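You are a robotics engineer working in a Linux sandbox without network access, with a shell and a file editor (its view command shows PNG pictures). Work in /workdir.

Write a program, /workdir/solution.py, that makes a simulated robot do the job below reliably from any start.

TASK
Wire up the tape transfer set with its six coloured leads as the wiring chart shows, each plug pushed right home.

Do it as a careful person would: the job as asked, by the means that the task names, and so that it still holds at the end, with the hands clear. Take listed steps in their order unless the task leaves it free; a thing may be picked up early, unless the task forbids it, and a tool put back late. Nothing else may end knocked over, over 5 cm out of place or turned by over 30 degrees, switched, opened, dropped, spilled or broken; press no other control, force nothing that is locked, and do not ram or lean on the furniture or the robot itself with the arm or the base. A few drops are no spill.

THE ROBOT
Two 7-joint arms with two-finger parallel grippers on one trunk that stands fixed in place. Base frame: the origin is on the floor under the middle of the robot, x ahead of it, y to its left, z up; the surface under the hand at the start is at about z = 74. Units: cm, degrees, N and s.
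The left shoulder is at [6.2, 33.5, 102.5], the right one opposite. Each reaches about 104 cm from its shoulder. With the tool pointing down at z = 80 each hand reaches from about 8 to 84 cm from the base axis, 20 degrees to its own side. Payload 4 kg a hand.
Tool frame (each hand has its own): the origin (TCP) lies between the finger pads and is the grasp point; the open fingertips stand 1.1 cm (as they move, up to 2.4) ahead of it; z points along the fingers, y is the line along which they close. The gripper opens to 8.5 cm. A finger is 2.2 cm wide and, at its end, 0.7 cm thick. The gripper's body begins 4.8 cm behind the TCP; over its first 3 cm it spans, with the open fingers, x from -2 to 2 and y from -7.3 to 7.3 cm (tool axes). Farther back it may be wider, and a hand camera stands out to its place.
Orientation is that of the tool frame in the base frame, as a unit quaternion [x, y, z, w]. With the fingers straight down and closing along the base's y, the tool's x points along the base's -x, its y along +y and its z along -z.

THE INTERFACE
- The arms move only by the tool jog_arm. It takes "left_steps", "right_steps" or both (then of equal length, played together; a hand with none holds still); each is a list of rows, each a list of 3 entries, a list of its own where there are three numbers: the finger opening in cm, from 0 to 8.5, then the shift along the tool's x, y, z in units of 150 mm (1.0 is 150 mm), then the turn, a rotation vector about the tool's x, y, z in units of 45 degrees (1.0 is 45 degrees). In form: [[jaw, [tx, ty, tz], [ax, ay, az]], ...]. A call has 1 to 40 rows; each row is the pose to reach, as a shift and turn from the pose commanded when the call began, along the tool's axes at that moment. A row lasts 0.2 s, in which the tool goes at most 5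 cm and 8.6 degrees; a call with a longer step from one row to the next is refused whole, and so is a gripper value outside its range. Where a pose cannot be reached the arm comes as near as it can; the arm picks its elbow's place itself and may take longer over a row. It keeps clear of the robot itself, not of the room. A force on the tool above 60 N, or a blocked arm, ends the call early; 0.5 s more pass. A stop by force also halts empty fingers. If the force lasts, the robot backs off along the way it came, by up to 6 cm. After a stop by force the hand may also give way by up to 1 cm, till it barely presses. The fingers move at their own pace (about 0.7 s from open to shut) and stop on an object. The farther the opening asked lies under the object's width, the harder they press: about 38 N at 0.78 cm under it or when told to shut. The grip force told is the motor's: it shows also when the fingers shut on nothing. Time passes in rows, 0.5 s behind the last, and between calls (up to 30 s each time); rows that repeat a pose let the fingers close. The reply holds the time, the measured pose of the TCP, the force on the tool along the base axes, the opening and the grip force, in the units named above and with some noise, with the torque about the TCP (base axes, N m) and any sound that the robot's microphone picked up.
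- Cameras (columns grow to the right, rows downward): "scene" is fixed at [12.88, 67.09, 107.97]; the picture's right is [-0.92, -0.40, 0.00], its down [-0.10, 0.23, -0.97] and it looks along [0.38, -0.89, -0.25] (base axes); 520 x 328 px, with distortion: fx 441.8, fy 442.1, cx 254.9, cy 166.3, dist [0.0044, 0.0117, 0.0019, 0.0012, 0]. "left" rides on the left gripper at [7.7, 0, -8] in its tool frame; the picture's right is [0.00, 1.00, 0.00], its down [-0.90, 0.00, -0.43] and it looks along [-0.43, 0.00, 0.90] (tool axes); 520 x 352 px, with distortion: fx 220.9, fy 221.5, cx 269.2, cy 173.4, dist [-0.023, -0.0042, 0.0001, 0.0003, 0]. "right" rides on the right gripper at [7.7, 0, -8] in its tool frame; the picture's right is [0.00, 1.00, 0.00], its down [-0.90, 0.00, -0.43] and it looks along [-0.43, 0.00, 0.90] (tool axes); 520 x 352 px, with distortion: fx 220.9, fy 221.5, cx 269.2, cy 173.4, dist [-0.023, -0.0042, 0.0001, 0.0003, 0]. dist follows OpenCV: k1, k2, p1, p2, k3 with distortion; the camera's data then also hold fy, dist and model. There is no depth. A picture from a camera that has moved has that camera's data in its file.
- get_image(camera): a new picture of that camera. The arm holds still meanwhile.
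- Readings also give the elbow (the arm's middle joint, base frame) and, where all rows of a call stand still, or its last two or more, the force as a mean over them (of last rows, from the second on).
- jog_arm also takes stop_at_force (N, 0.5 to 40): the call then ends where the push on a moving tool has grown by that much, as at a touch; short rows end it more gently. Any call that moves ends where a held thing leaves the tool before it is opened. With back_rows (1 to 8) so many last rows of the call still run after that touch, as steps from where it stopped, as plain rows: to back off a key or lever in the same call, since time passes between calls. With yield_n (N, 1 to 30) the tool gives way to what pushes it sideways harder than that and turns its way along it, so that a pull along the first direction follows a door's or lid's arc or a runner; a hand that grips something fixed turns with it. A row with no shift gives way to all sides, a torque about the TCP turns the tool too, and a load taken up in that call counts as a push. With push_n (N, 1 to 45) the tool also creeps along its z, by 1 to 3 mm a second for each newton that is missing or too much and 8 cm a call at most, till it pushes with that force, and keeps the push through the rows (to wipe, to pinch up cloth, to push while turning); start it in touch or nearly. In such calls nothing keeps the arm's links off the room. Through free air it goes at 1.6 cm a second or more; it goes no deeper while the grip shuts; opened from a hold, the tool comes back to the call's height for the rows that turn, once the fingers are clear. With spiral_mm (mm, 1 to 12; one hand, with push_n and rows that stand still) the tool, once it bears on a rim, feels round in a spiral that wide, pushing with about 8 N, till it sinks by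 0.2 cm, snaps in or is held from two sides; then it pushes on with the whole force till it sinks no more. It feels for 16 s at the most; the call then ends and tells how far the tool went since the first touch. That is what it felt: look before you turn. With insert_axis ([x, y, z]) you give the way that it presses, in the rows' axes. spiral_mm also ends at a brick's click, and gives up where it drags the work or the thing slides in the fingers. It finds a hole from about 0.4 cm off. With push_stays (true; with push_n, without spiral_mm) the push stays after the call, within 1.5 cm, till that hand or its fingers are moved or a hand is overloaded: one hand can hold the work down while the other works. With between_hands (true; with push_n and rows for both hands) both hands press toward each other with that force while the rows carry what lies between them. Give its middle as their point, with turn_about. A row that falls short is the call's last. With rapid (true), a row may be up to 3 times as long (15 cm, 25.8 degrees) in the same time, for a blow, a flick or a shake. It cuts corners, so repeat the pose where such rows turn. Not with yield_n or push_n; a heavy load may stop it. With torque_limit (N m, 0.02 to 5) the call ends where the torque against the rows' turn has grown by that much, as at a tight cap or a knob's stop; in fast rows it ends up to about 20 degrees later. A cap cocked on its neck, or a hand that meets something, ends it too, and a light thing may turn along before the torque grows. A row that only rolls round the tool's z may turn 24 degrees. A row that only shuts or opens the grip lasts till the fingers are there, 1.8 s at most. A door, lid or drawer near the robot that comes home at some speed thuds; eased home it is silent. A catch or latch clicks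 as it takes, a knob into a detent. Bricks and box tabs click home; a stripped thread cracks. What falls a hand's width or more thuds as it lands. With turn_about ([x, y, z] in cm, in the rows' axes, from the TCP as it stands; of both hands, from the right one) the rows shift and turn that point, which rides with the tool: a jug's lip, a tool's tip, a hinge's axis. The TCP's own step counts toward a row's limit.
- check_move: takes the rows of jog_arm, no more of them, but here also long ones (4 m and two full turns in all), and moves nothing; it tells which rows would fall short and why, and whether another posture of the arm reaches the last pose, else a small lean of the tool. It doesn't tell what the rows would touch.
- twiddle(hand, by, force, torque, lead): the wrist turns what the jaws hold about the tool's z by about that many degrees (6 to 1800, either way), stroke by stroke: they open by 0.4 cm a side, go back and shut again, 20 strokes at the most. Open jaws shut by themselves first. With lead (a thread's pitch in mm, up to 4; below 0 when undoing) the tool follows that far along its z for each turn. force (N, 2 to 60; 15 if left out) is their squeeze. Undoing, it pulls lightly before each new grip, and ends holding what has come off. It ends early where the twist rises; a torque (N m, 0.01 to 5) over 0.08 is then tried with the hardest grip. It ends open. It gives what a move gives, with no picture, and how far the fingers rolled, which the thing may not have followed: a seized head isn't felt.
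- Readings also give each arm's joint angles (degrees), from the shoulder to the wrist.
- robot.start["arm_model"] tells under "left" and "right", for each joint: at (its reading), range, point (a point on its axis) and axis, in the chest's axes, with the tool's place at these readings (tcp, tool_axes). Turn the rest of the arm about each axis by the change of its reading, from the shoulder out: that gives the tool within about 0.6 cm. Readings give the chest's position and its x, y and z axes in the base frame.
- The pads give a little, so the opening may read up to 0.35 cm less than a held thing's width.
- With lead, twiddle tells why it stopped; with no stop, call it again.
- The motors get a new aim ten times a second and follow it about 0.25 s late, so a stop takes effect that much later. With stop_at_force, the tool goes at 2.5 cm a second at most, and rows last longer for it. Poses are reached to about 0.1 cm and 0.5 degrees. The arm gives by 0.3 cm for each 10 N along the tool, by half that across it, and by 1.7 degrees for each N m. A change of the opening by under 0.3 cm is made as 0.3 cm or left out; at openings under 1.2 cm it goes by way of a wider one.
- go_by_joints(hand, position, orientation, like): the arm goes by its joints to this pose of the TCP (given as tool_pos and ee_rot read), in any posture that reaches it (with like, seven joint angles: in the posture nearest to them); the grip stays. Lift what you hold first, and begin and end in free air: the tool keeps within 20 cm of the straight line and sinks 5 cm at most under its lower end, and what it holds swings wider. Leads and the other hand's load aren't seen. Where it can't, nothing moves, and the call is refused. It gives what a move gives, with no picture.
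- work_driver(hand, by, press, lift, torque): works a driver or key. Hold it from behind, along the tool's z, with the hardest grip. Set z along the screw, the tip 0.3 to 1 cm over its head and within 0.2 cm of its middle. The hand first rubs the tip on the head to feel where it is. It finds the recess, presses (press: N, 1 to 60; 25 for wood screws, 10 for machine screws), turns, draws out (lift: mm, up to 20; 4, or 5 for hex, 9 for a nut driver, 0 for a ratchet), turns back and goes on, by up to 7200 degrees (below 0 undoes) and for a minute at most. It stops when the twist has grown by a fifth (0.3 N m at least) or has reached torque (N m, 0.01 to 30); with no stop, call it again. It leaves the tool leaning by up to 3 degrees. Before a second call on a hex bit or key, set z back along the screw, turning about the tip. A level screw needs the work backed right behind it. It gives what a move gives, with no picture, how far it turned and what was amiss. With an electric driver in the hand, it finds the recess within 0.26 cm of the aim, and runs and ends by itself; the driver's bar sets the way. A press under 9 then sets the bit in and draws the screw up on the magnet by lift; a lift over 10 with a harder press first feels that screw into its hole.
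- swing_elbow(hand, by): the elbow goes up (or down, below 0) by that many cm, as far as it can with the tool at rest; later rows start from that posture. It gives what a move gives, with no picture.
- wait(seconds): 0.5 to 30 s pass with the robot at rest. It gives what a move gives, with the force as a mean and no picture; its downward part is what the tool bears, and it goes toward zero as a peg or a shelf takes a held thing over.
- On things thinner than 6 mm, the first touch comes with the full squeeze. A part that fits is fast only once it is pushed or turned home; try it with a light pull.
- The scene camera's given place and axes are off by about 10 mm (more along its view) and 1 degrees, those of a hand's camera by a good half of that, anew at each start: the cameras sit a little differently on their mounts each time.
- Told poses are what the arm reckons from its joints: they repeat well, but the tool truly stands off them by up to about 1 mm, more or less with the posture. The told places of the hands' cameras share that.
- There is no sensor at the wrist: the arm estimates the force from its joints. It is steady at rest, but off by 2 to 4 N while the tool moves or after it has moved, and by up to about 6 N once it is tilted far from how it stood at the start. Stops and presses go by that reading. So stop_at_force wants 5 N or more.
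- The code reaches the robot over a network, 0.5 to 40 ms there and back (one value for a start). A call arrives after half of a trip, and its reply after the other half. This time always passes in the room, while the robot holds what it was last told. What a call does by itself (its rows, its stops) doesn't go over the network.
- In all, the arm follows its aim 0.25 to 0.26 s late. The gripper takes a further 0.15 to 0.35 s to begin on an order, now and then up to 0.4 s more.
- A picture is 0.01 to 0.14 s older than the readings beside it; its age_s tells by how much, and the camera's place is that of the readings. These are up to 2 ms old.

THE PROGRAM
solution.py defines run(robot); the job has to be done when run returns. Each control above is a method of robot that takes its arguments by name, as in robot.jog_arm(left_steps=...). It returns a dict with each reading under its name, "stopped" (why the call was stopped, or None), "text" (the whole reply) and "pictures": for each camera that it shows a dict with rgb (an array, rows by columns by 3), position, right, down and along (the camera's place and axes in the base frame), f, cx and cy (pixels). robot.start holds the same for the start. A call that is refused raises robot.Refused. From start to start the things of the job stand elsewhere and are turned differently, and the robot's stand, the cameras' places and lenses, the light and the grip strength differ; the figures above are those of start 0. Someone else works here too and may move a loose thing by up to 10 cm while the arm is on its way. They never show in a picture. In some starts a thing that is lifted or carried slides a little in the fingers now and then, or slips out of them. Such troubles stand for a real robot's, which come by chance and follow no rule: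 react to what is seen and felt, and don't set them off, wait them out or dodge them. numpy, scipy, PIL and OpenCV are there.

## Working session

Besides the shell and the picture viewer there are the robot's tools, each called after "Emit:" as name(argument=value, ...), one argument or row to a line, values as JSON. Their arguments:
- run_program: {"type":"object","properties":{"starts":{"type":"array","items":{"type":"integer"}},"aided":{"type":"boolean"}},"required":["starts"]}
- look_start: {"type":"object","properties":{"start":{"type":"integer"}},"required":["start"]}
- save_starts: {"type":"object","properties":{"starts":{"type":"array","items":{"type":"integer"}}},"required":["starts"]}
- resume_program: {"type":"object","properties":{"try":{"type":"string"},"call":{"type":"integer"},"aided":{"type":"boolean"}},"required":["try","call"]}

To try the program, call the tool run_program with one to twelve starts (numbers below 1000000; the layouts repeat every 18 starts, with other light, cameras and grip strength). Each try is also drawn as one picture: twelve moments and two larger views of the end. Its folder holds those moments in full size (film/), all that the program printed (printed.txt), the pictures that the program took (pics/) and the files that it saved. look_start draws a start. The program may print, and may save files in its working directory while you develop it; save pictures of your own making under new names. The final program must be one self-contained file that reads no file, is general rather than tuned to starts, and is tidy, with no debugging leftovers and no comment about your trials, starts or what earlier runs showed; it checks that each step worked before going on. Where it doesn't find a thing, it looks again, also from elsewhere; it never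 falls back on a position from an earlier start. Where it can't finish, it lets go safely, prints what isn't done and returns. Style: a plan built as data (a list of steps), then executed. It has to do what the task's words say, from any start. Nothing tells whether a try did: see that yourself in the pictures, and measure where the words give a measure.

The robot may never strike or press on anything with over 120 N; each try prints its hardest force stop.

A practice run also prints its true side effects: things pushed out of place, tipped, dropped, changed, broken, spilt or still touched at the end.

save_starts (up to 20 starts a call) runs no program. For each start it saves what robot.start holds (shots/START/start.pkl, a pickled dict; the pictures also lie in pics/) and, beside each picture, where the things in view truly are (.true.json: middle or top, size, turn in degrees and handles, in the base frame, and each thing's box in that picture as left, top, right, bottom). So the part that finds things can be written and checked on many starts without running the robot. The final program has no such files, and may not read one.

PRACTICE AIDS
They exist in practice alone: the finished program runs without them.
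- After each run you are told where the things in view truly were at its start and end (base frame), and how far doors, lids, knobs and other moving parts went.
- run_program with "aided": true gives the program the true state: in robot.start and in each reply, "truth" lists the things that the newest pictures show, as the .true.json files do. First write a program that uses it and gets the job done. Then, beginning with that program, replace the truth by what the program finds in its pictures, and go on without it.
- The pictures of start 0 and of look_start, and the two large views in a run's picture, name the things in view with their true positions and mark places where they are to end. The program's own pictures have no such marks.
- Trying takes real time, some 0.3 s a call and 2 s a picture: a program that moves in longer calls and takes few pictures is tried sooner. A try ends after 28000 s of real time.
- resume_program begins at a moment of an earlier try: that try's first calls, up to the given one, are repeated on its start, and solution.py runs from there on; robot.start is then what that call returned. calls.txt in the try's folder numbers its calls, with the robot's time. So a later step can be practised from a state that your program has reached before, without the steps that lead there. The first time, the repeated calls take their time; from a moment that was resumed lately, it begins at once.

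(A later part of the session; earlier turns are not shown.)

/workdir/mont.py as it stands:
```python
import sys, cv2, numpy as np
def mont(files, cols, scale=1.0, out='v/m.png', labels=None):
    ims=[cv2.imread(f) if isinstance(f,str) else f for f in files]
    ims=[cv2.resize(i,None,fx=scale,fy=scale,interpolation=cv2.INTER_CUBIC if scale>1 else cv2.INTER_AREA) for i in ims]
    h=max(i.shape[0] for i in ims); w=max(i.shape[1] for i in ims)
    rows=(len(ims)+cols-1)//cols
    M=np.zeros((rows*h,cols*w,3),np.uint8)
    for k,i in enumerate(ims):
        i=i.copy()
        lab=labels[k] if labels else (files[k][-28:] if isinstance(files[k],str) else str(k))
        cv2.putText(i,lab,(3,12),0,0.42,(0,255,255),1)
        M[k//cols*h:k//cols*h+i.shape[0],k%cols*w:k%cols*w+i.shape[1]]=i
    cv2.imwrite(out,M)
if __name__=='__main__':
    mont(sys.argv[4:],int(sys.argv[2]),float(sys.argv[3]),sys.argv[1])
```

Emit:
run_program(
  starts=[0],
  aided=true,
)

```text
start 0: the program ran to its end; ended at 28 s after 27 calls; force stops 0; side effects: none; picture: runs/003_start0/film.png
truly, at the start (base frame, cm): yellow lead middle [42.8, -9.7, 74.4]; yellow plug middle [39.1, 14.1, 74.6], turned 8.0 degrees; yellow plug middle [46.4, -33.6, 74.6], turned -171.0 degrees; white lead middle [21.2, -18.5, 74.3]; white plug middle [20.3, 5.6, 74.6], turned 2.0 degrees; white plug middle [21.9, -42.6, 74.6], turned -178.0 degrees; red lead middle [30.6, -13.1, 74.3]; red plug middle [26.9, 10.8, 74.6], turned 9.0 degrees; red plug middle [34.0, -37.0, 74.6], turned -171.0 degrees; grey lead middle [42.6, -19.6, 74.3]; grey plug middle [44.4, 4.5, 74.5], turned -4.0 degrees; grey plug middle [40.9, -43.6, 74.5], turned 176.0 degrees; green lead middle [31.0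, -32.4, 74.2]; green plug middle [27.2, -8.4, 74.5], turned 15.0 degrees; green plug middle [33.4, -56.7, 74.5], turned -175.0 degrees; blue lead middle [36.8, -20.4, 74.2]
truly, at the end (base frame, cm): yellow lead middle [42.8, -9.7, 74.4]; yellow plug middle [39.1, 14.1, 74.6], turned 8.0 degrees; yellow plug middle [46.4, -33.6, 74.6], turned -171.0 degrees; white lead middle [21.2, -18.5, 74.3]; white plug middle [20.3, 5.6, 74.6], turned 2.0 degrees; white plug middle [21.9, -42.6, 74.6], turned -178.0 degrees; red lead middle [30.6, -13.1, 74.3]; red plug middle [26.9, 10.8, 74.6], turned 9.0 degrees; red plug middle [34.0, -37.0, 74.6], turned -171.0 degrees; grey lead middle [42.6, -19.6, 74.3]; grey plug middle [44.4, 4.5, 74.5], turned -4.0 degrees; grey plug middle [40.9, -43.6, 74.5], turned 176.0 degrees; green lead middle [31.0, -32.4, 74.2]; green plug middle [27.2, -8.4, 74.5], turned 15.0 degrees; blue lead middle [36.8, -20.4, 74.2]; blue plug middle [37.3, 3.8, 74.4], turned -1.0 degrees
_ft_torque: [0.04, -0.03, 0.01]
right_width: 8.51
right_gripper_force: 0.0
right_joint angles: [26.8, 14.1, 57.8, 105.5, -12.8, 67.5, -144.9]
right_elbow: [16.0, -28.91, 143.19]
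left joints allow a turn about the tool's z of: [90.0, -280.0]
chest position: [0.01, 0.01, 102.48]
chest axes: [[1.0, 0.0, 0.0], [0.0, 1.0, 0.0], [0.0, 0.0, 1.0]]
move left [45 10 82] err [-0.04  0.16  0.07] [0.   0.09 0.  ] F [-1.7, -0.1, 1.6] w 8.51 J [74.7, 36.9, 42.7, 129.4, 69.9, -4.3, 66.0] stop None pics [] t 5.1 rt 1.5
snap 1 left rt 0.6
move left [45 -3 82] err [ 0.03 -0.05 -0.04] [ 0.08 -0.02  0.14] F [-0.2, 0.0, -0.1] w 8.51 J [64.0, 38.8, 10.6, 109.2, 51.3, 23.7, 77.1] stop None pics [] t 6.7 rt 1.1
snap 2 left rt 0.5
move left [ 45 -16  82] err [ 0.   -0.09  0.02] [ 0.11 -0.13  0.03] F [0.0, 0.1, -0.1] w 8.51 J [65.4, 48.5, 1.9, 84.6, 41.1, 40.8, 85.3] stop None pics [] t 8.2 rt 1.2
snap 3 left rt 0.5
move left [44.   4.5 82. ] err [ 0.    0.05 -0.01] [-0.23 -0.11 -0.23] F [0.3, -1.0, -0.3] w 8.51 J [22.1, 40.2, -22.6, 98.2, 20.2, 45.4, 126.0] stop None pics [] t 10.2 rt 1.4
snap 4 left rt 0.7
move left [44.   4.5 78. ] err [ 0.07  0.01 -0.06] [0.34 0.11 0.34] F [-0.1, -0.5, 1.3] w 8.51 J [23.7, 44.5, -20.5, 99.1, 22.4, 40.8, 123.6] stop None pics [] t 11.2 rt 0.7
snap 5 left rt 0.5
move left [35 10 78] err [-0.05  0.08  0.06] [-0.11 -0.11 -0.11] F [1.3, -1.2, -0.3] w 8.51 J [24.8, 35.6, -18.3, 120.4, 23.5, 27.2, 119.0] stop None pics [] t 12.6 rt 1.1
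snap 6 left rt 0.4
snap 7 scene rt 0.5
move left [ 40  15 100] err [ 0.05 -0.06 -0.01] [-0.26  0.1  -0.25] F [-2.1, -0.4, 1.3] w 8.51 J [66.4, 1.4, 6.9, 140.1, 81.7, 41.4, 53.5] stop None pics [] t 15.0 rt 1.7
snap 8 left rt 0.7
move right [ 45 -35  82] err [ 0.04 -0.04  0.07] [0.19 0.2  0.17] F [-2.8, 0.4, 0.5] w 8.51 J [2.5, 26.9, 10.4, 144.8, -159.4, 22.4, -15.5] stop None pics [] t 19.9 rt 3.6
snap 9 right rt 0.7
move right [ 45 -20  82] err [-0.04  0.07 -0.06] [-0.22 -0.27 -0.06] F [-1.7, -0.6, 0.3] w 8.51 J [52.2, 30.9, 30.6, 139.9, -176.6, 14.2, -32.5] stop None pics [] t 22.2 rt 1.7
snap 10 right rt 0.5
move right [ 40 -43  78] err [-0.03  0.   -0.07] [0. 0. 0.] F [-1.0, -0.3, -0.4] w 8.51 J [-32.6, 35.5, -22.1, 123.0, -150.6, -26.6, -12.4] stop None pics [] t 24.5 rt 1.5
snap 11 right rt 0.5
move right [ 45 -20 105] err [ -2.18 -10.72 -12.55] [-0.12 33.38 -0.23] F [0.5, 0.5, -0.5] w 8.51 J [-59.8, 25.3, -85.5, 144.7, -78.9, -35.9, -107.6] stop None pics [] t 28.3 rt 2.8
snap 12 right rt 0.7
snap 13 scene rt 0.5
```

```bash
cd /workdir; ls runs/003_start0/pics; python3 mont.py v/a.png 2 1.5 $(ls runs/003_start0/pics/*.png | sed -n 4,9p);  python3 mont.py v/b.png 2 1.5 $(ls runs/003_start0/pics/*.png | sed -n 10,17p); python3 -c "
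import pickle
s=pickle.load(open('runs/003_start0/snap_002_left.pkl','rb'));print(s['truth'])"
```

```text
000_left.json
000_left.png
000_right.json
000_right.png
000_scene.json
000_scene.png
003_left.json
003_left.png
006_left.json
006_left.png
008_left.json
008_left.png
010_left.json
010_left.png
013_left.json
013_left.png
015_left.json
015_left.png
017_left.json
017_left.png
018_scene.json
018_scene.png
020_left.json
020_left.png
023_right.json
023_right.png
025_right.json
025_right.png
027_right.json
027_right.png
030_right.json
030_right.png
031_scene.json
031_scene.png
[{'name': 'yellow lead', 'centre': [42.8, -9.7, 74.4], 'corners': [[39.5, 12.0, 74.6], [46.0, -31.5, 74.6], [46.0, -31.5, 74.6], [39.5, 12.0, 74.6]], 'top_z': 74.6}, {'name': 'yellow plug', 'centre': [39.1, 14.1, 74.6], 'size': [1.2, 1.2, 4.7], 'yaw': 8.0, 'tilt': 90, 'foot_top_z': [73.9, 75.3]}, {'name': 'yellow plug', 'centre': [46.4, -33.6, 74.6], 'size': [1.2, 1.2, 4.7], 'yaw': -171.0, 'tilt': 90, 'foot_top_z': [73.9, 75.3]}, {'name': 'white lead', 'centre': [21.2, -18.5, 74.3], 'corners': [[20.4, 3.5, 74.6], [21.8, -40.5, 74.6], [21.8, -40.5, 74.6], [20.4, 3.5, 74.6]], 'top_z': 74.6}, {'name': 'white plug', 'centre': [20.3, 5.6, 74.6], 'size': [1.2, 1.2, 4.7], 'yaw': 2.0, 'tilt': 90, 'foot_top_z': [73.9, 75.3]}, {'name': 'white plug', 'centre': [21.9, -42.6, 74.6], 'size': [1.2, 1.2, 4.7], 'yaw': -178.0, 'tilt': 90, 'foot_top_z': [73.9, 75.3]}, {'name': 'red lead', 'centre': [30.6, -13.1, 74.3], 'corners': [[27.2, 8.7, 74.6], [33.7, -34.8, 74.6], [33.7, -34.8, 74.6], [27.2, 8.7, 74.6]], 'top_z': 74.6}, {'name': 'red plug', 'centre': [26.9, 10.8, 74.6], 'size': [1.2, 1.2, 4.7], 'yaw': 9.0, 'tilt': 90, 'foot_top_z': [74.0, 75.2]}, {'name': 'red plug', 'centre': [34.0, -37.0, 74.6], 'size': [1.2,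 1.2, 4.7], 'yaw': -171.0, 'tilt': 90, 'foot_top_z': [74.0, 75.2]}, {'name': 'grey lead', 'centre': [42.6, -19.6, 74.3], 'corners': [[41.0, -41.5, 74.5], [41.0, -41.5, 74.5], [44.2, 2.4, 74.5], [44.2, 2.4, 74.5]], 'top_z': 74.5}, {'name': 'grey plug', 'centre': [44.4, 4.5, 74.5], 'size': [2.0, 1.1, 4.6], 'yaw': -4.0, 'tilt': 90, 'foot_top_z': [74.0, 75.1]}, {'name': 'grey plug', 'centre': [40.9, -43.6, 74.5], 'size': [2.0, 1.1, 4.6], 'yaw': 176.0, 'tilt': 90, 'foot_top_z': [74.0, 75.1]}, {'name': 'green lead', 'centre': [31.0, -32.4, 74.2], 'corners': [[27.8, -10.7, 74.5], [33.2, -54.3, 74.5], [33.2, -54.3, 74.5], [27.8, -10.7, 74.5]], 'top_z': 74.5}, {'name': 'green plug', 'centre': [27.2, -8.4, 74.5], 'size': [1.0, 1.0, 5.1], 'yaw': 15.0, 'tilt': 90, 'foot_top_z': [74.0, 75.0]}, {'name': 'green plug', 'centre': [33.4, -56.7, 74.5], 'size': [1.0, 1.0, 5.1], 'yaw': -175.0, 'tilt': 90, 'foot_top_z': [74.0, 75.0]}, {'name': 'blue lead', 'centre': [36.8, -20.4, 74.2], 'corners': [[37.3, 1.7, 74.4], [36.3, -42.3, 74.4], [36.3, -42.3, 74.4], [37.3, 1.7, 74.4]], 'top_z': 74.4}]
```

View /workdir/v/a.png

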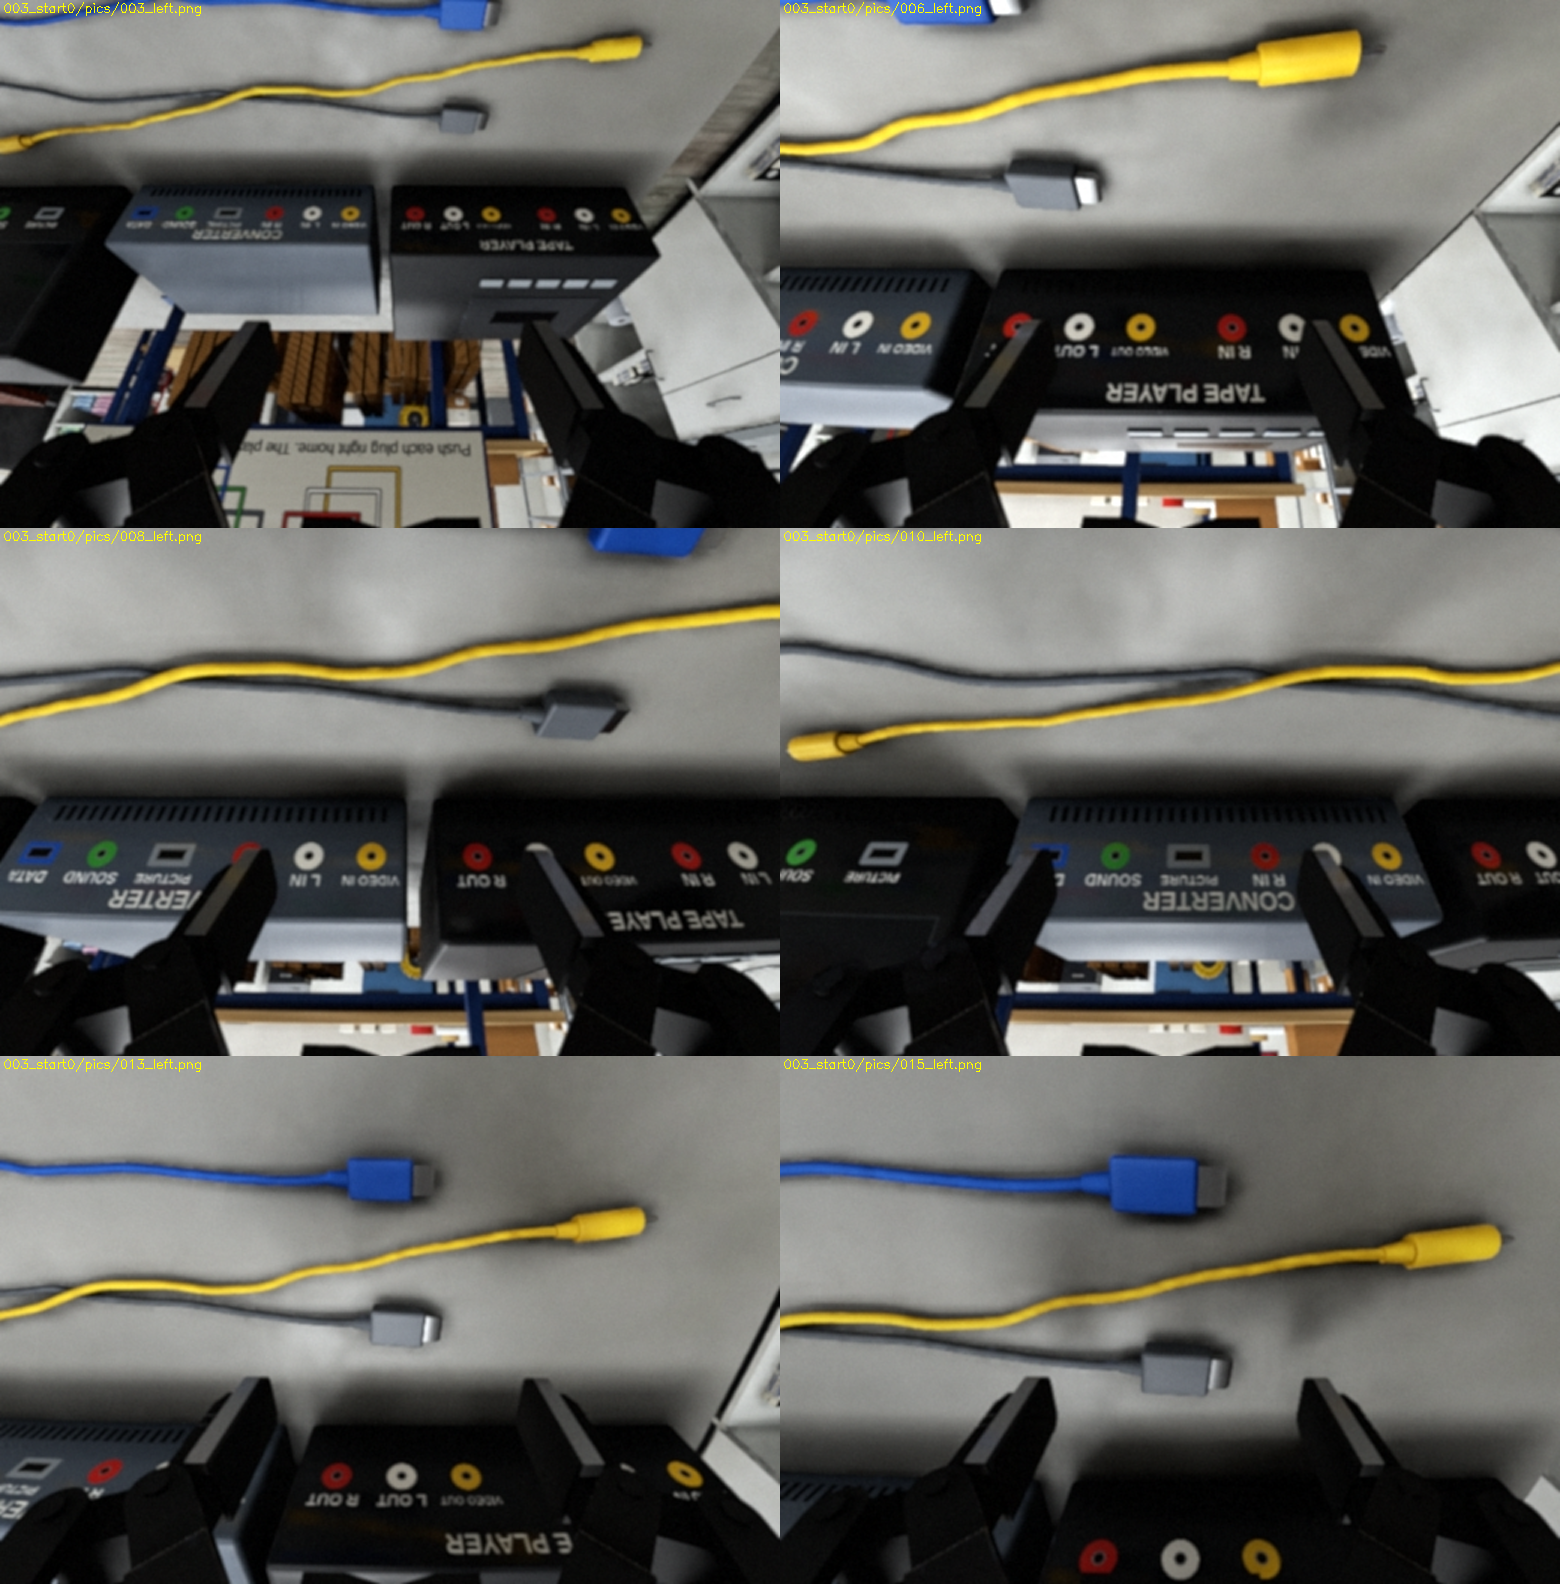

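View /workdir/v/b.png

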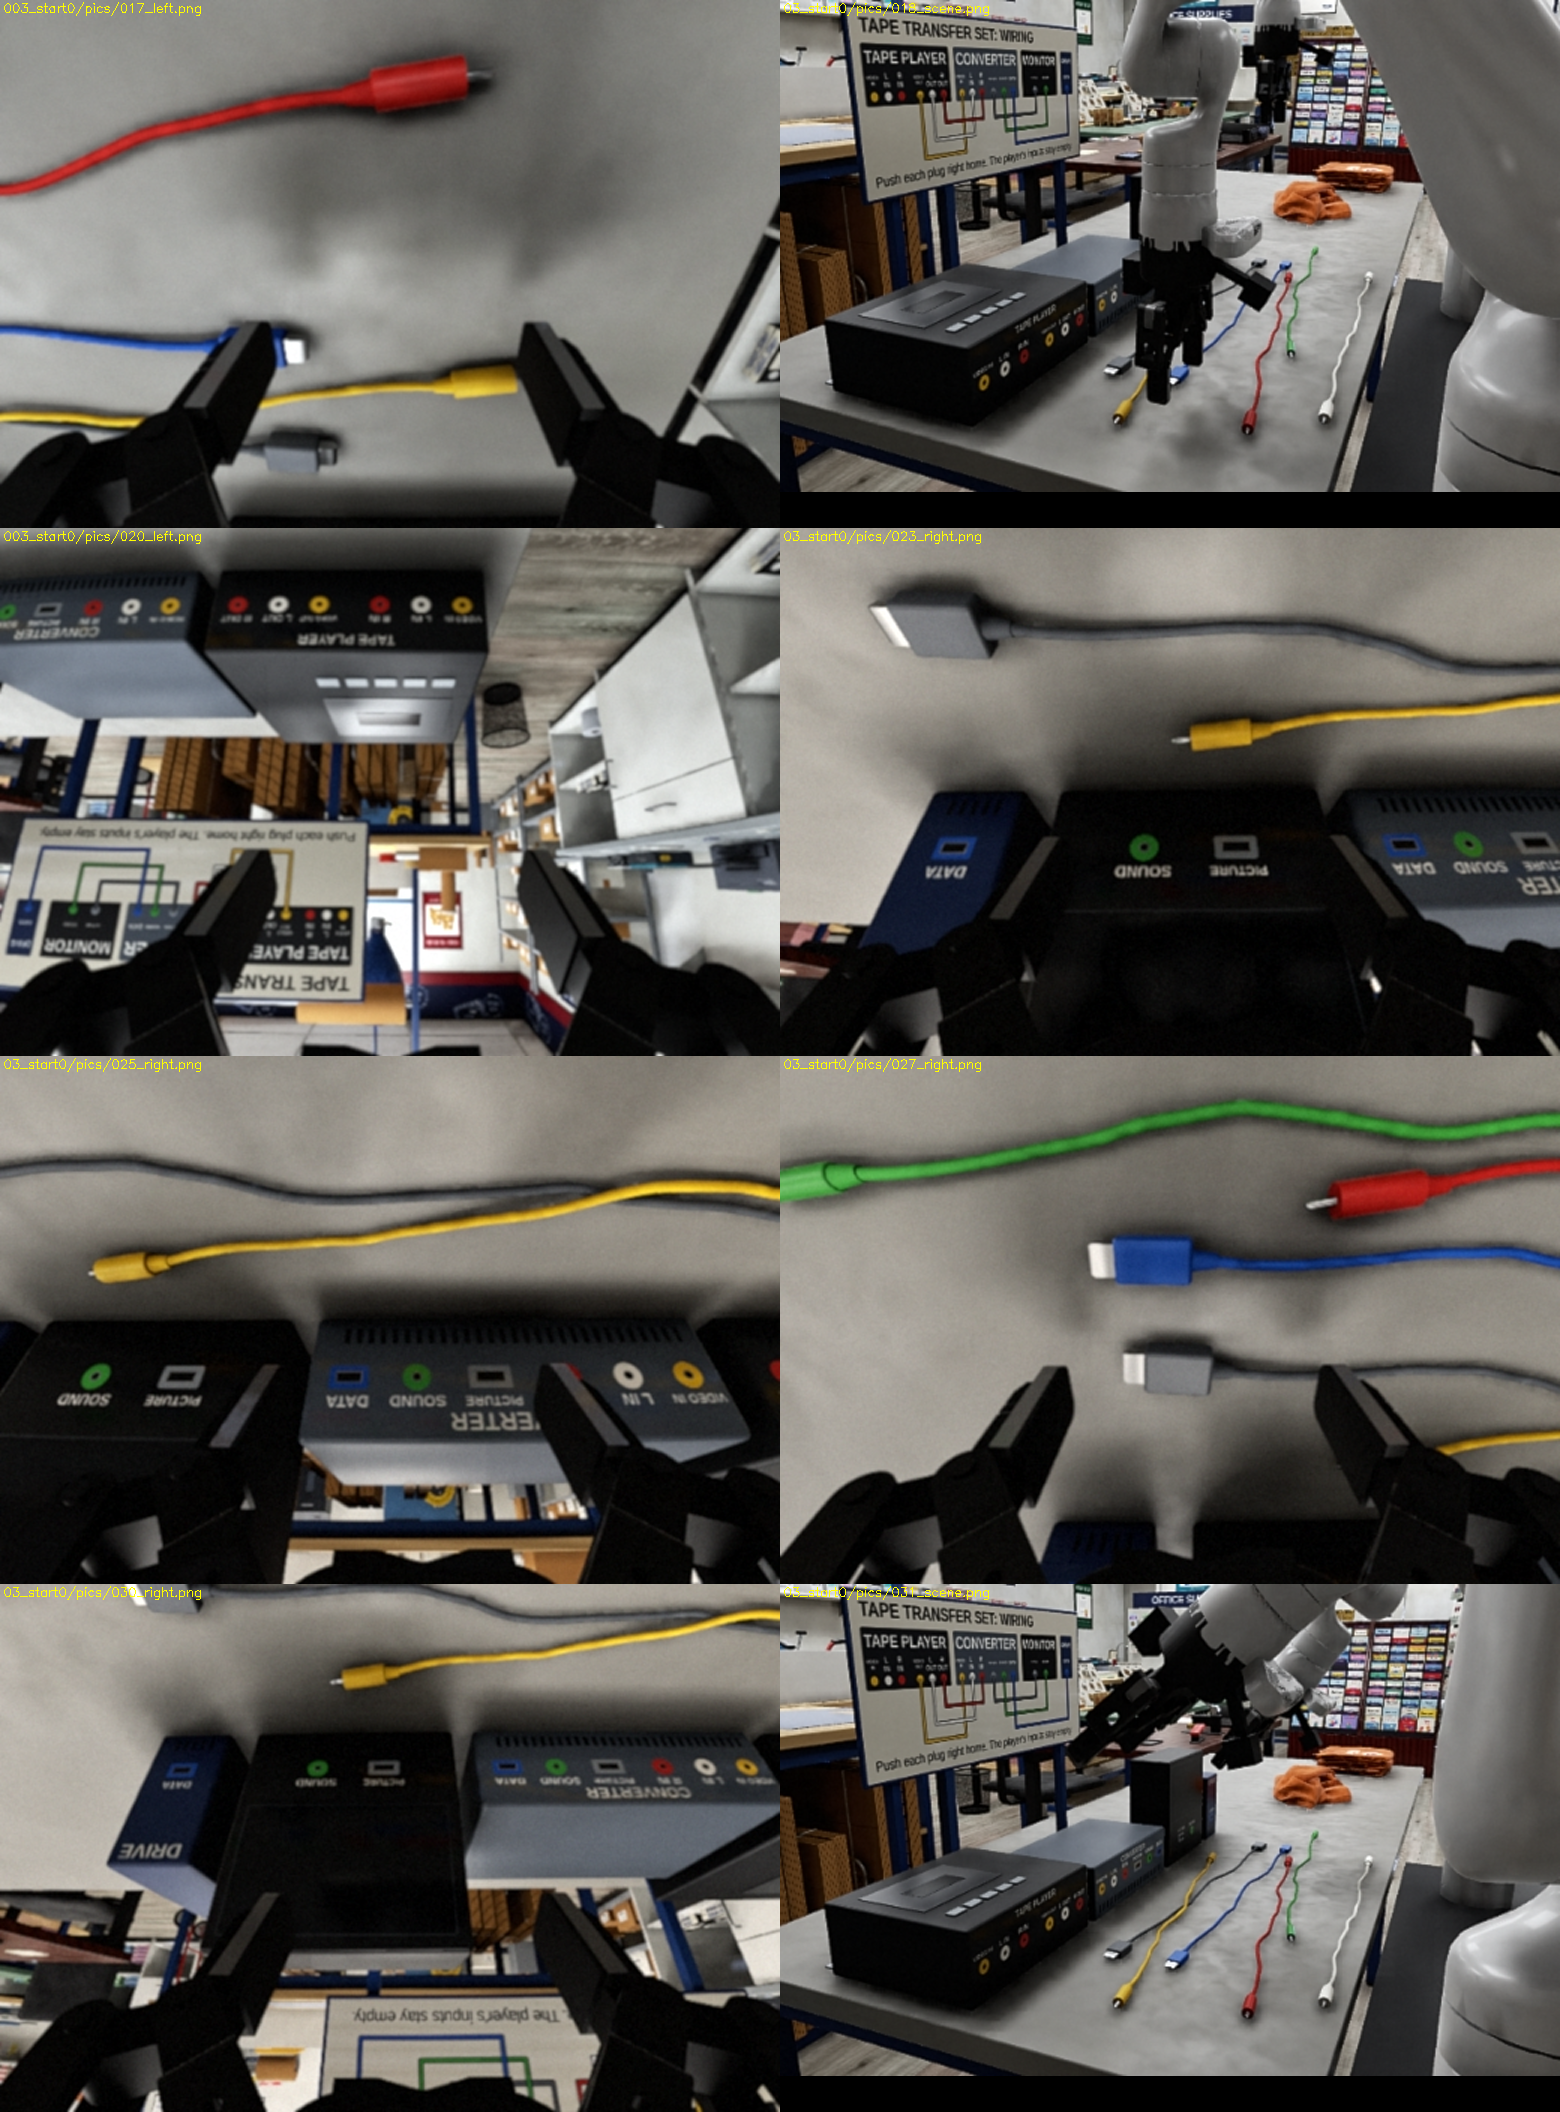

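View /workdir/runs/003_start0/film.png

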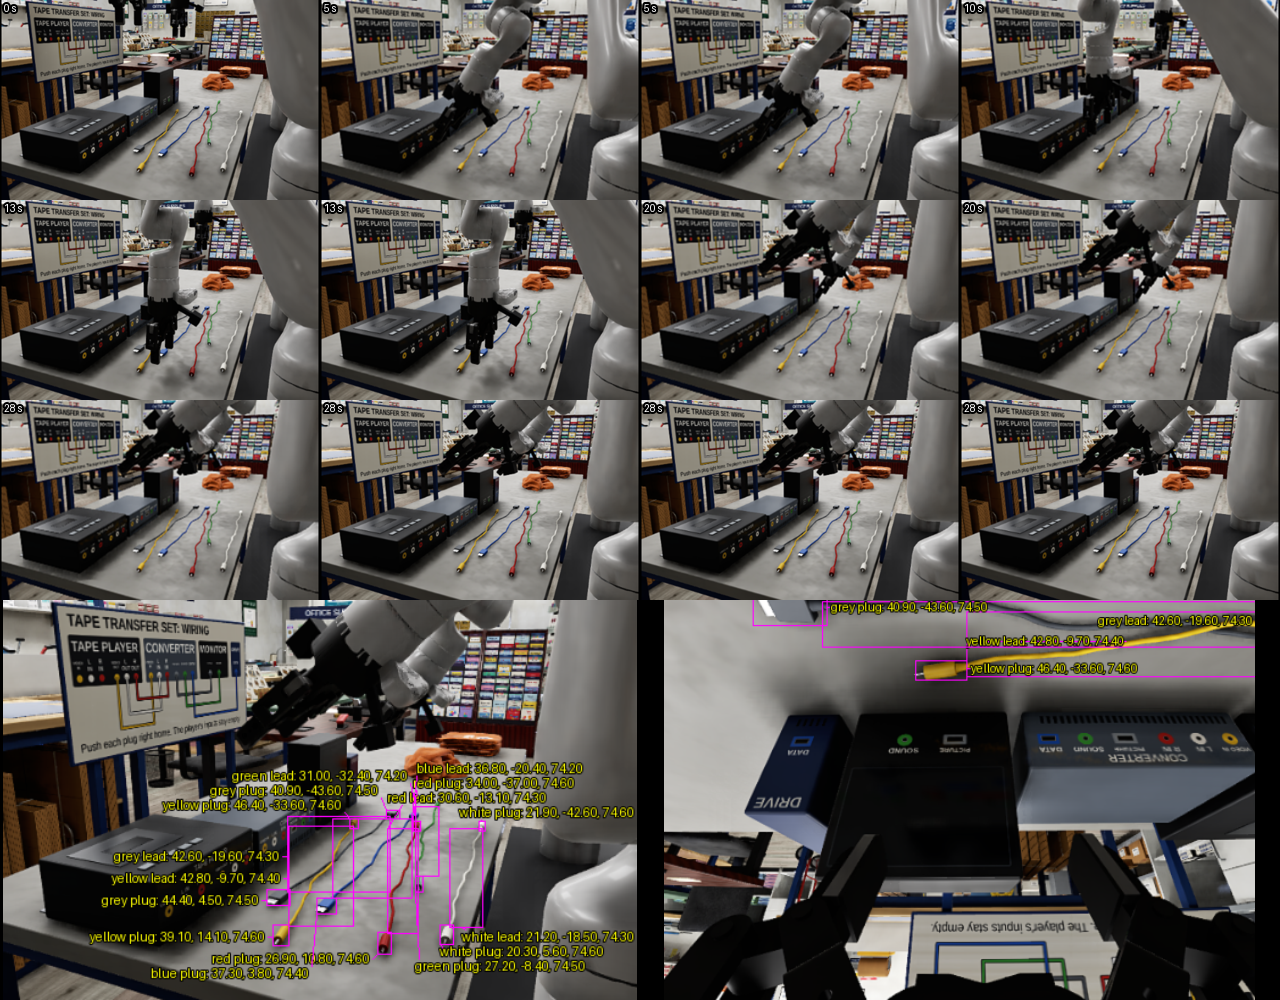

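```bash
cd /workdir; python3 - <<'E'
import cv2,numpy as np
from mont import mont
boxes={0:(35,0,205,140),1:(280,0,405,165),2:(295,5,445,180),3:(325,5,465,160),4:(90,0,225,160),5:(290,10,440,150),6:(295,15,440,160),7:(335,0,465,160),8:(350,0,510,130),9:(340,15,520,150),10:(300,10,475,150),11:(300,50,395,170),12:(305,0,420,170),13:(280,5,440,130),14:(285,10,450,145),15:(290,25,465,150),16:(65,0,250,140),17:(285,5,455,130)}
ims=[]
for s,(a,b,c,d) in boxes.items():
    im=cv2.imread(f'shots/{s}/pics/000_scene.png')[b:d,a:c]
    ims.append(cv2.resize(im,(390,300),interpolation=cv2.INTER_CUBIC))
mont(ims,4,1,'v/a.png')
E
```

```text
(no output)
```

View /workdir/v/a.png

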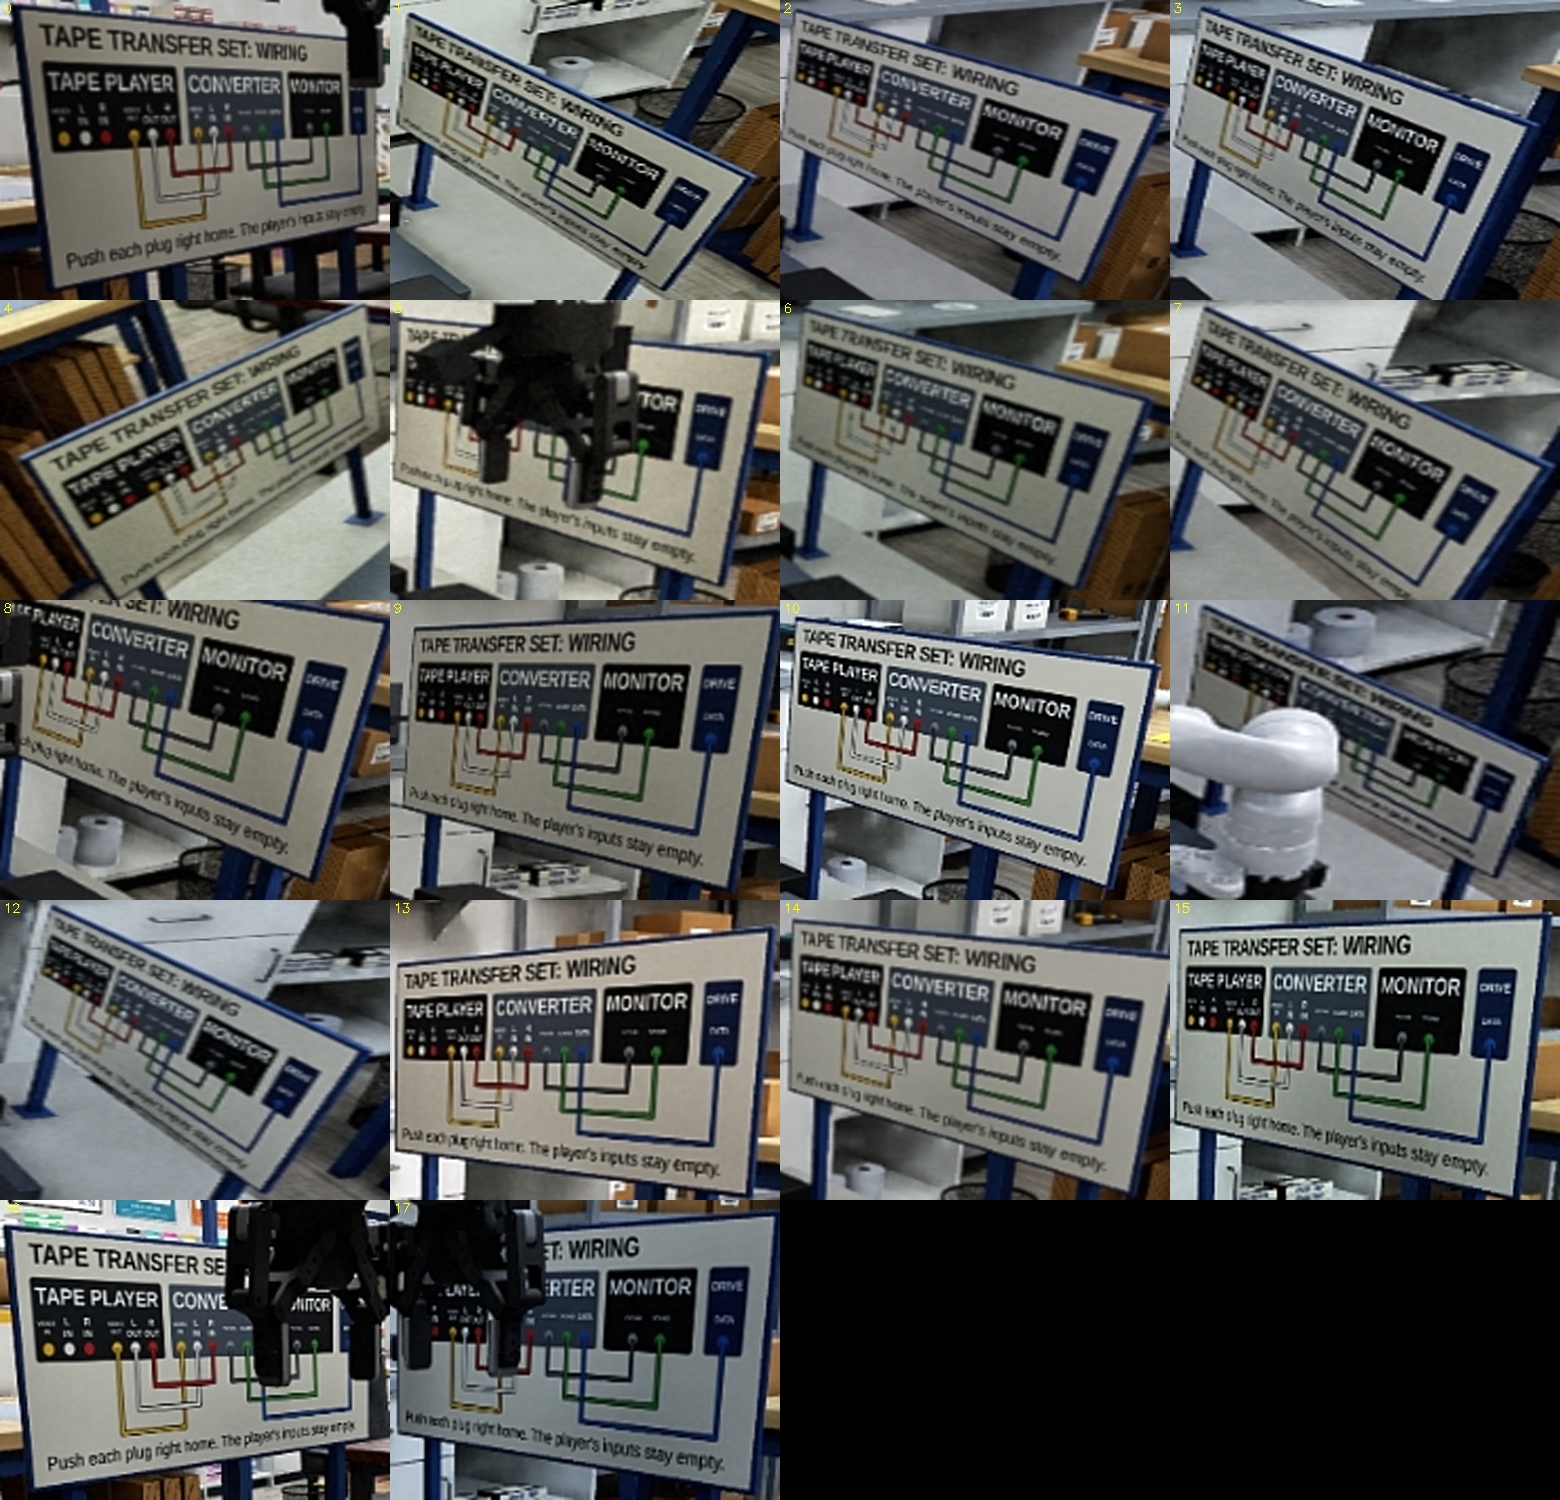

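```bash
cd /workdir; cat > geo0.py <<'E'
import pickle,glob,cv2,numpy as np
from scipy.spatial.transform import Rotation as Rot
from scipy.optimize import least_squares
def load(d):
    out=[]
    for f in sorted(glob.glob(d+'/snap_*.pkl')):
        r=pickle.load(open(f,'rb')); cam=list(r['pictures'])[0]; p=dict(r['pictures'][cam]); p['cam']=cam; p['r']=r; out.append(p)
    return out
def campose(p,cal=np.zeros(6)):
    R=np.array([p['right'],p['down'],p['along']]).T
    return p['position']+R@cal[:3], R@Rot.from_rotvec(cal[3:]).as_matrix()
def proj(p,X,cal=np.zeros(6)):
    c,R=campose(p,cal); q=(np.asarray(X,float)-c)@R
    x=q[...,0]/q[...,2]; y=q[...,1]/q[...,2]; k1,k2,p1,p2,k3=p['dist']; r2=x*x+y*y
    d=1+k1*r2+k2*r2*r2+k3*r2**3
    return np.stack([p['f']*(x*d+2*p1*x*y+p2*(r2+2*x*x))+p['cx'],p['fy']*(y*d+p1*(r2+2*y*y)+2*p2*x*y)+p['cy']],-1)
def rect(p,o,u,v,nu,nv,res,cal=np.zeros(6)):
    a,b=np.meshgrid(np.arange(nu)*res,np.arange(nv)*res)
    X=np.array(o)+a[...,None]*np.array(u)+b[...,None]*np.array(v)
    m=proj(p,X,cal).astype(np.float32)
    return cv2.remap(p['rgb'],m[...,0],m[...,1],cv2.INTER_CUBIC)
E
python3 - <<'E'
from geo0 import *
P=load('runs/003_start0')
obs={0:dict(cD=(146,213),cS=(184,213),cP=(228,213),cR=(274,213),cL=(312,213),cV=(350,213),oR=(415,214),oL=(453,214),oV=(491,214),iR=(546,215),iL=(584,215),iV=(621,216),mP=(49,213)),
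1:dict(cR=(802-780,323),cL=(858-780,324),cV=(915-780,325),oL=(1079-780,327),oV=(1141-780,327),iR=(1232-780,328),iV=(1354-780,329)),
2:dict(cD=(39,852-528),cS=(102,853-528),cP=(171,854-528),cL=(309,855-528),cV=(371,856-528),oR=(477,856-528),oV=(599,856-528),iR=(686,856-528),iL=(742,856-528)),
3:dict(mS=(801-780,852-528),mP=(884-780,853-528),cS=(1115-780,855-528),cP=(1188-780,856-528),cR=(1265-780,856-528),cV=(1387-780,856-528),oR=(1486-780,856-528),oL=(1541-780,855-528)),
4:dict(cP=(34,1468-1056),cR=(105,1471-1056),oR=(337,1475-1056),oL=(402,1476-1056),oV=(466,1476-1056),iV=(685,1474-1056)),
5:dict(oR=(1098-780,1558-1056),oL=(1180-780,1559-1056),oV=(1261-780,1559-1056)),
8:dict(cS=(7,611-528),cP=(48,609-528),cR=(93,608-528),cL=(131,607-528),cV=(170,606-528),oR=(238,605-528),oL=(278,604-528),oV=(319,604-528),iR=(380,604-528),iL=(421,604-528),iV=(462,605-528)),
9:dict(dD=(953-780,847-528),mS=(1144-780,847-528),mP=(1236-780,846-528),cD=(1404-780,845-528),cS=(1468-780,844-528),cP=(1533-780,843-528)),
10:dict(mS=(95,1377-1056),mP=(181,1377-1056),cD=(348,1377-1056),cS=(416,1377-1056),cP=(490,1376-1056),cL=(628,1375-1056),cV=(688,1375-1056)),
12:dict(dD=(182,1770-1584),mS=(318,1768-1584),mP=(383,1767-1584),cD=(507,1766-1584),cS=(556,1766-1584),cP=(608,1766-1584),cR=(662,1766-1584),cL=(704,1766-1584),cV=(746,1766-1584))}
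names='iV iL iR oV oL oR cV cL cR cP cS cD mP mS dD'.split()
def res(z):
    cal={'left':z[:6],'right':z[6:12]};X=z[12:].reshape(-1,3);r=[z[:3]/.5*.3,z[3:6]/.01*.3,z[6:9]/.5*.3,z[9:12]/.01*.3]
    for i,o in obs.items():
        for n,uv in o.items(): r.append(proj(P[i],X[names.index(n)],cal[P[i]['cam']])-((np.array(uv)+.5)/1.5-.5))
    return np.concatenate(r)
z=np.r_[np.zeros(12),np.array([[54,15-4*i,78] for i in range(15)]).ravel()]
s=least_squares(res,z); print(np.std(s.fun)); print(s.x[:12].round(3))
for n,x in zip(names,s.x[12:].reshape(-1,3)): print(n,x.round(2))
ims=[]
for i in obs:
    cal=s.x[:6] if P[i]['cam']=='left' else s.x[6:12]
    ims.append(rect(P[i],[s.x[12::3].mean(),22,84],[0,-1,0],[0,0,-1],1500,220,.05,cal))
cv2.imwrite('v/a.png',np.vstack(ims)[:1760,:,::-1])
pickle.dump(s.x,open('v/ba0.pkl','wb'))
E
```

```text
0.2629082801833403
[ 0.005  0.194  0.128  0.002  0.005 -0.006 -0.175  0.965  0.323  0.011
 -0.002  0.008]
iV [51.51 19.76 78.05]
iL [51.6  16.4  77.95]
iR [51.63 13.03 77.95]
oV [51.63  8.03 77.94]
oL [51.62  4.64 77.96]
oR [51.62  1.23 77.95]
cV [51.64 -4.58 77.96]
cL [51.67 -7.99 77.92]
cR [ 51.63 -11.38  77.97]
cP [ 51.64 -15.59  77.95]
cS [ 51.61 -19.56  77.96]
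cD [ 51.59 -23.23  77.97]
mP [ 51.57 -32.48  77.97]
mS [ 51.54 -37.43  78.01]
dD [ 51.91 -48.19  77.72]
```

View /workdir/v/a.png

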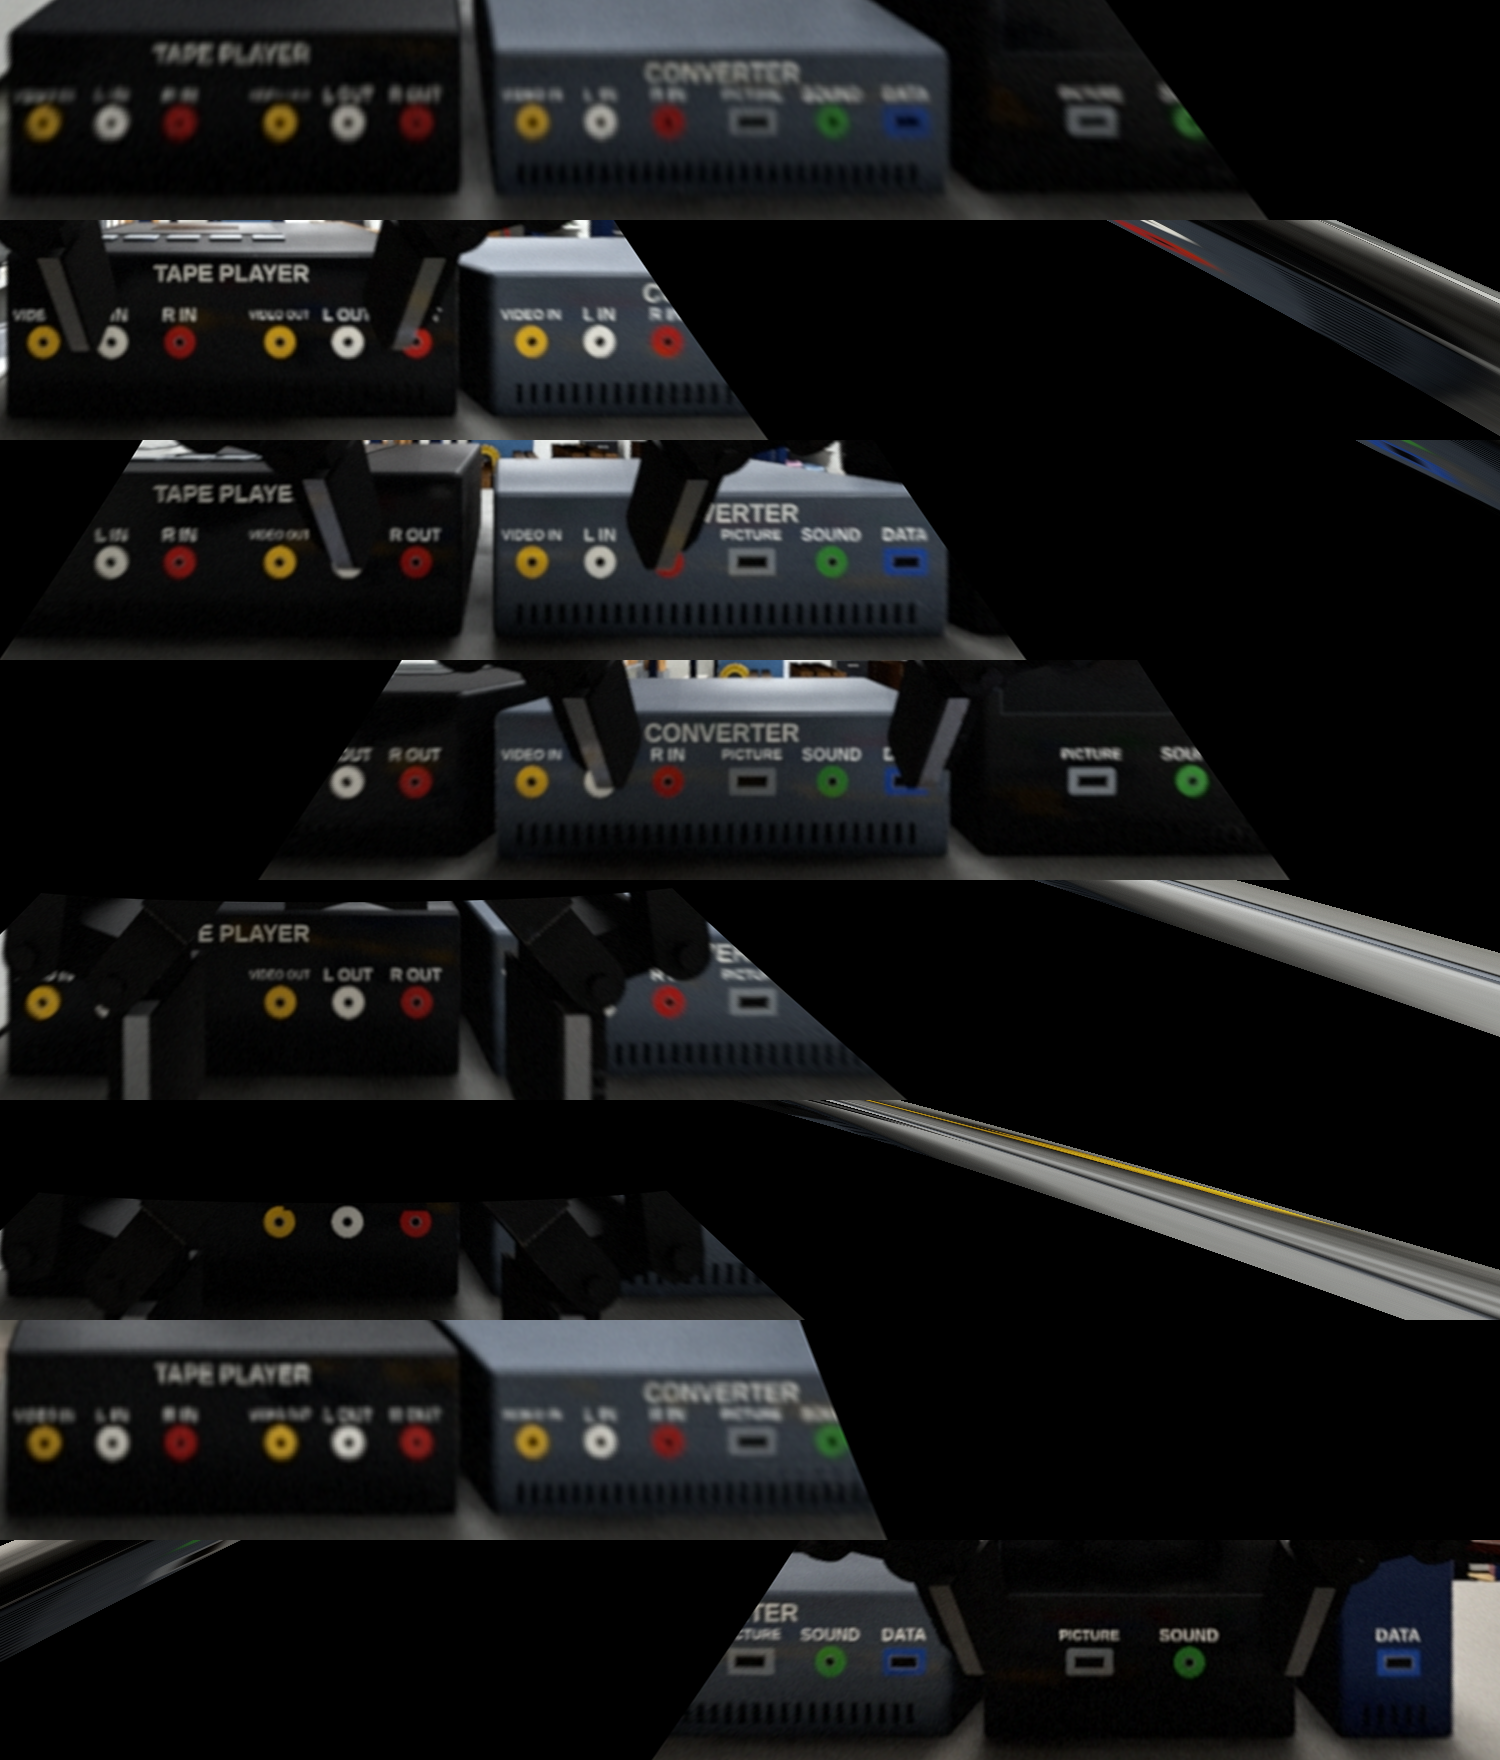

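```bash
cd /workdir; python3 - <<'E'
from geo0 import *
from mont import mont
P=load('runs/003_start0'); z=pickle.load(open('v/ba0.pkl','rb'))
L=[(6,(26.9,10.8,74.6),9),(1,(39.1,14.1,74.6),8),(5,(44.4,4.5,75.05),-4),(5,(37.3,3.8,74.8),-1),(11,(34,-37,74.6),-171),(11,(40.9,-43.6,75.05),176),(11,(36.25,-44.4,74.8),179),(9,(46.4,-33.6,74.6),-171)]
ims=[]
for i,c,yaw in L:
    cal=z[:6] if P[i]['cam']=='left' else z[6:12]
    u=np.array([-np.sin(np.radians(yaw)),np.cos(np.radians(yaw)),0]); v=np.array([u[1],-u[0],0])
    im=rect(P[i],np.array(c)-4*u-2*v,u,v,700,400,.01,cal)[:,:,::-1].copy()
    for k in range(8): cv2.line(im,(k*100,380),(k*100,400),(0,0,255)); 
    for k in range(5): cv2.line(im,(0,k*100),(20,k*100),(0,0,255)); 
    cv2.drawMarker(im,(400,200),(255,0,255))
    ims.append(im)
mont(ims,2,1,'v/a.png')
E
```

```text
(no output)
```

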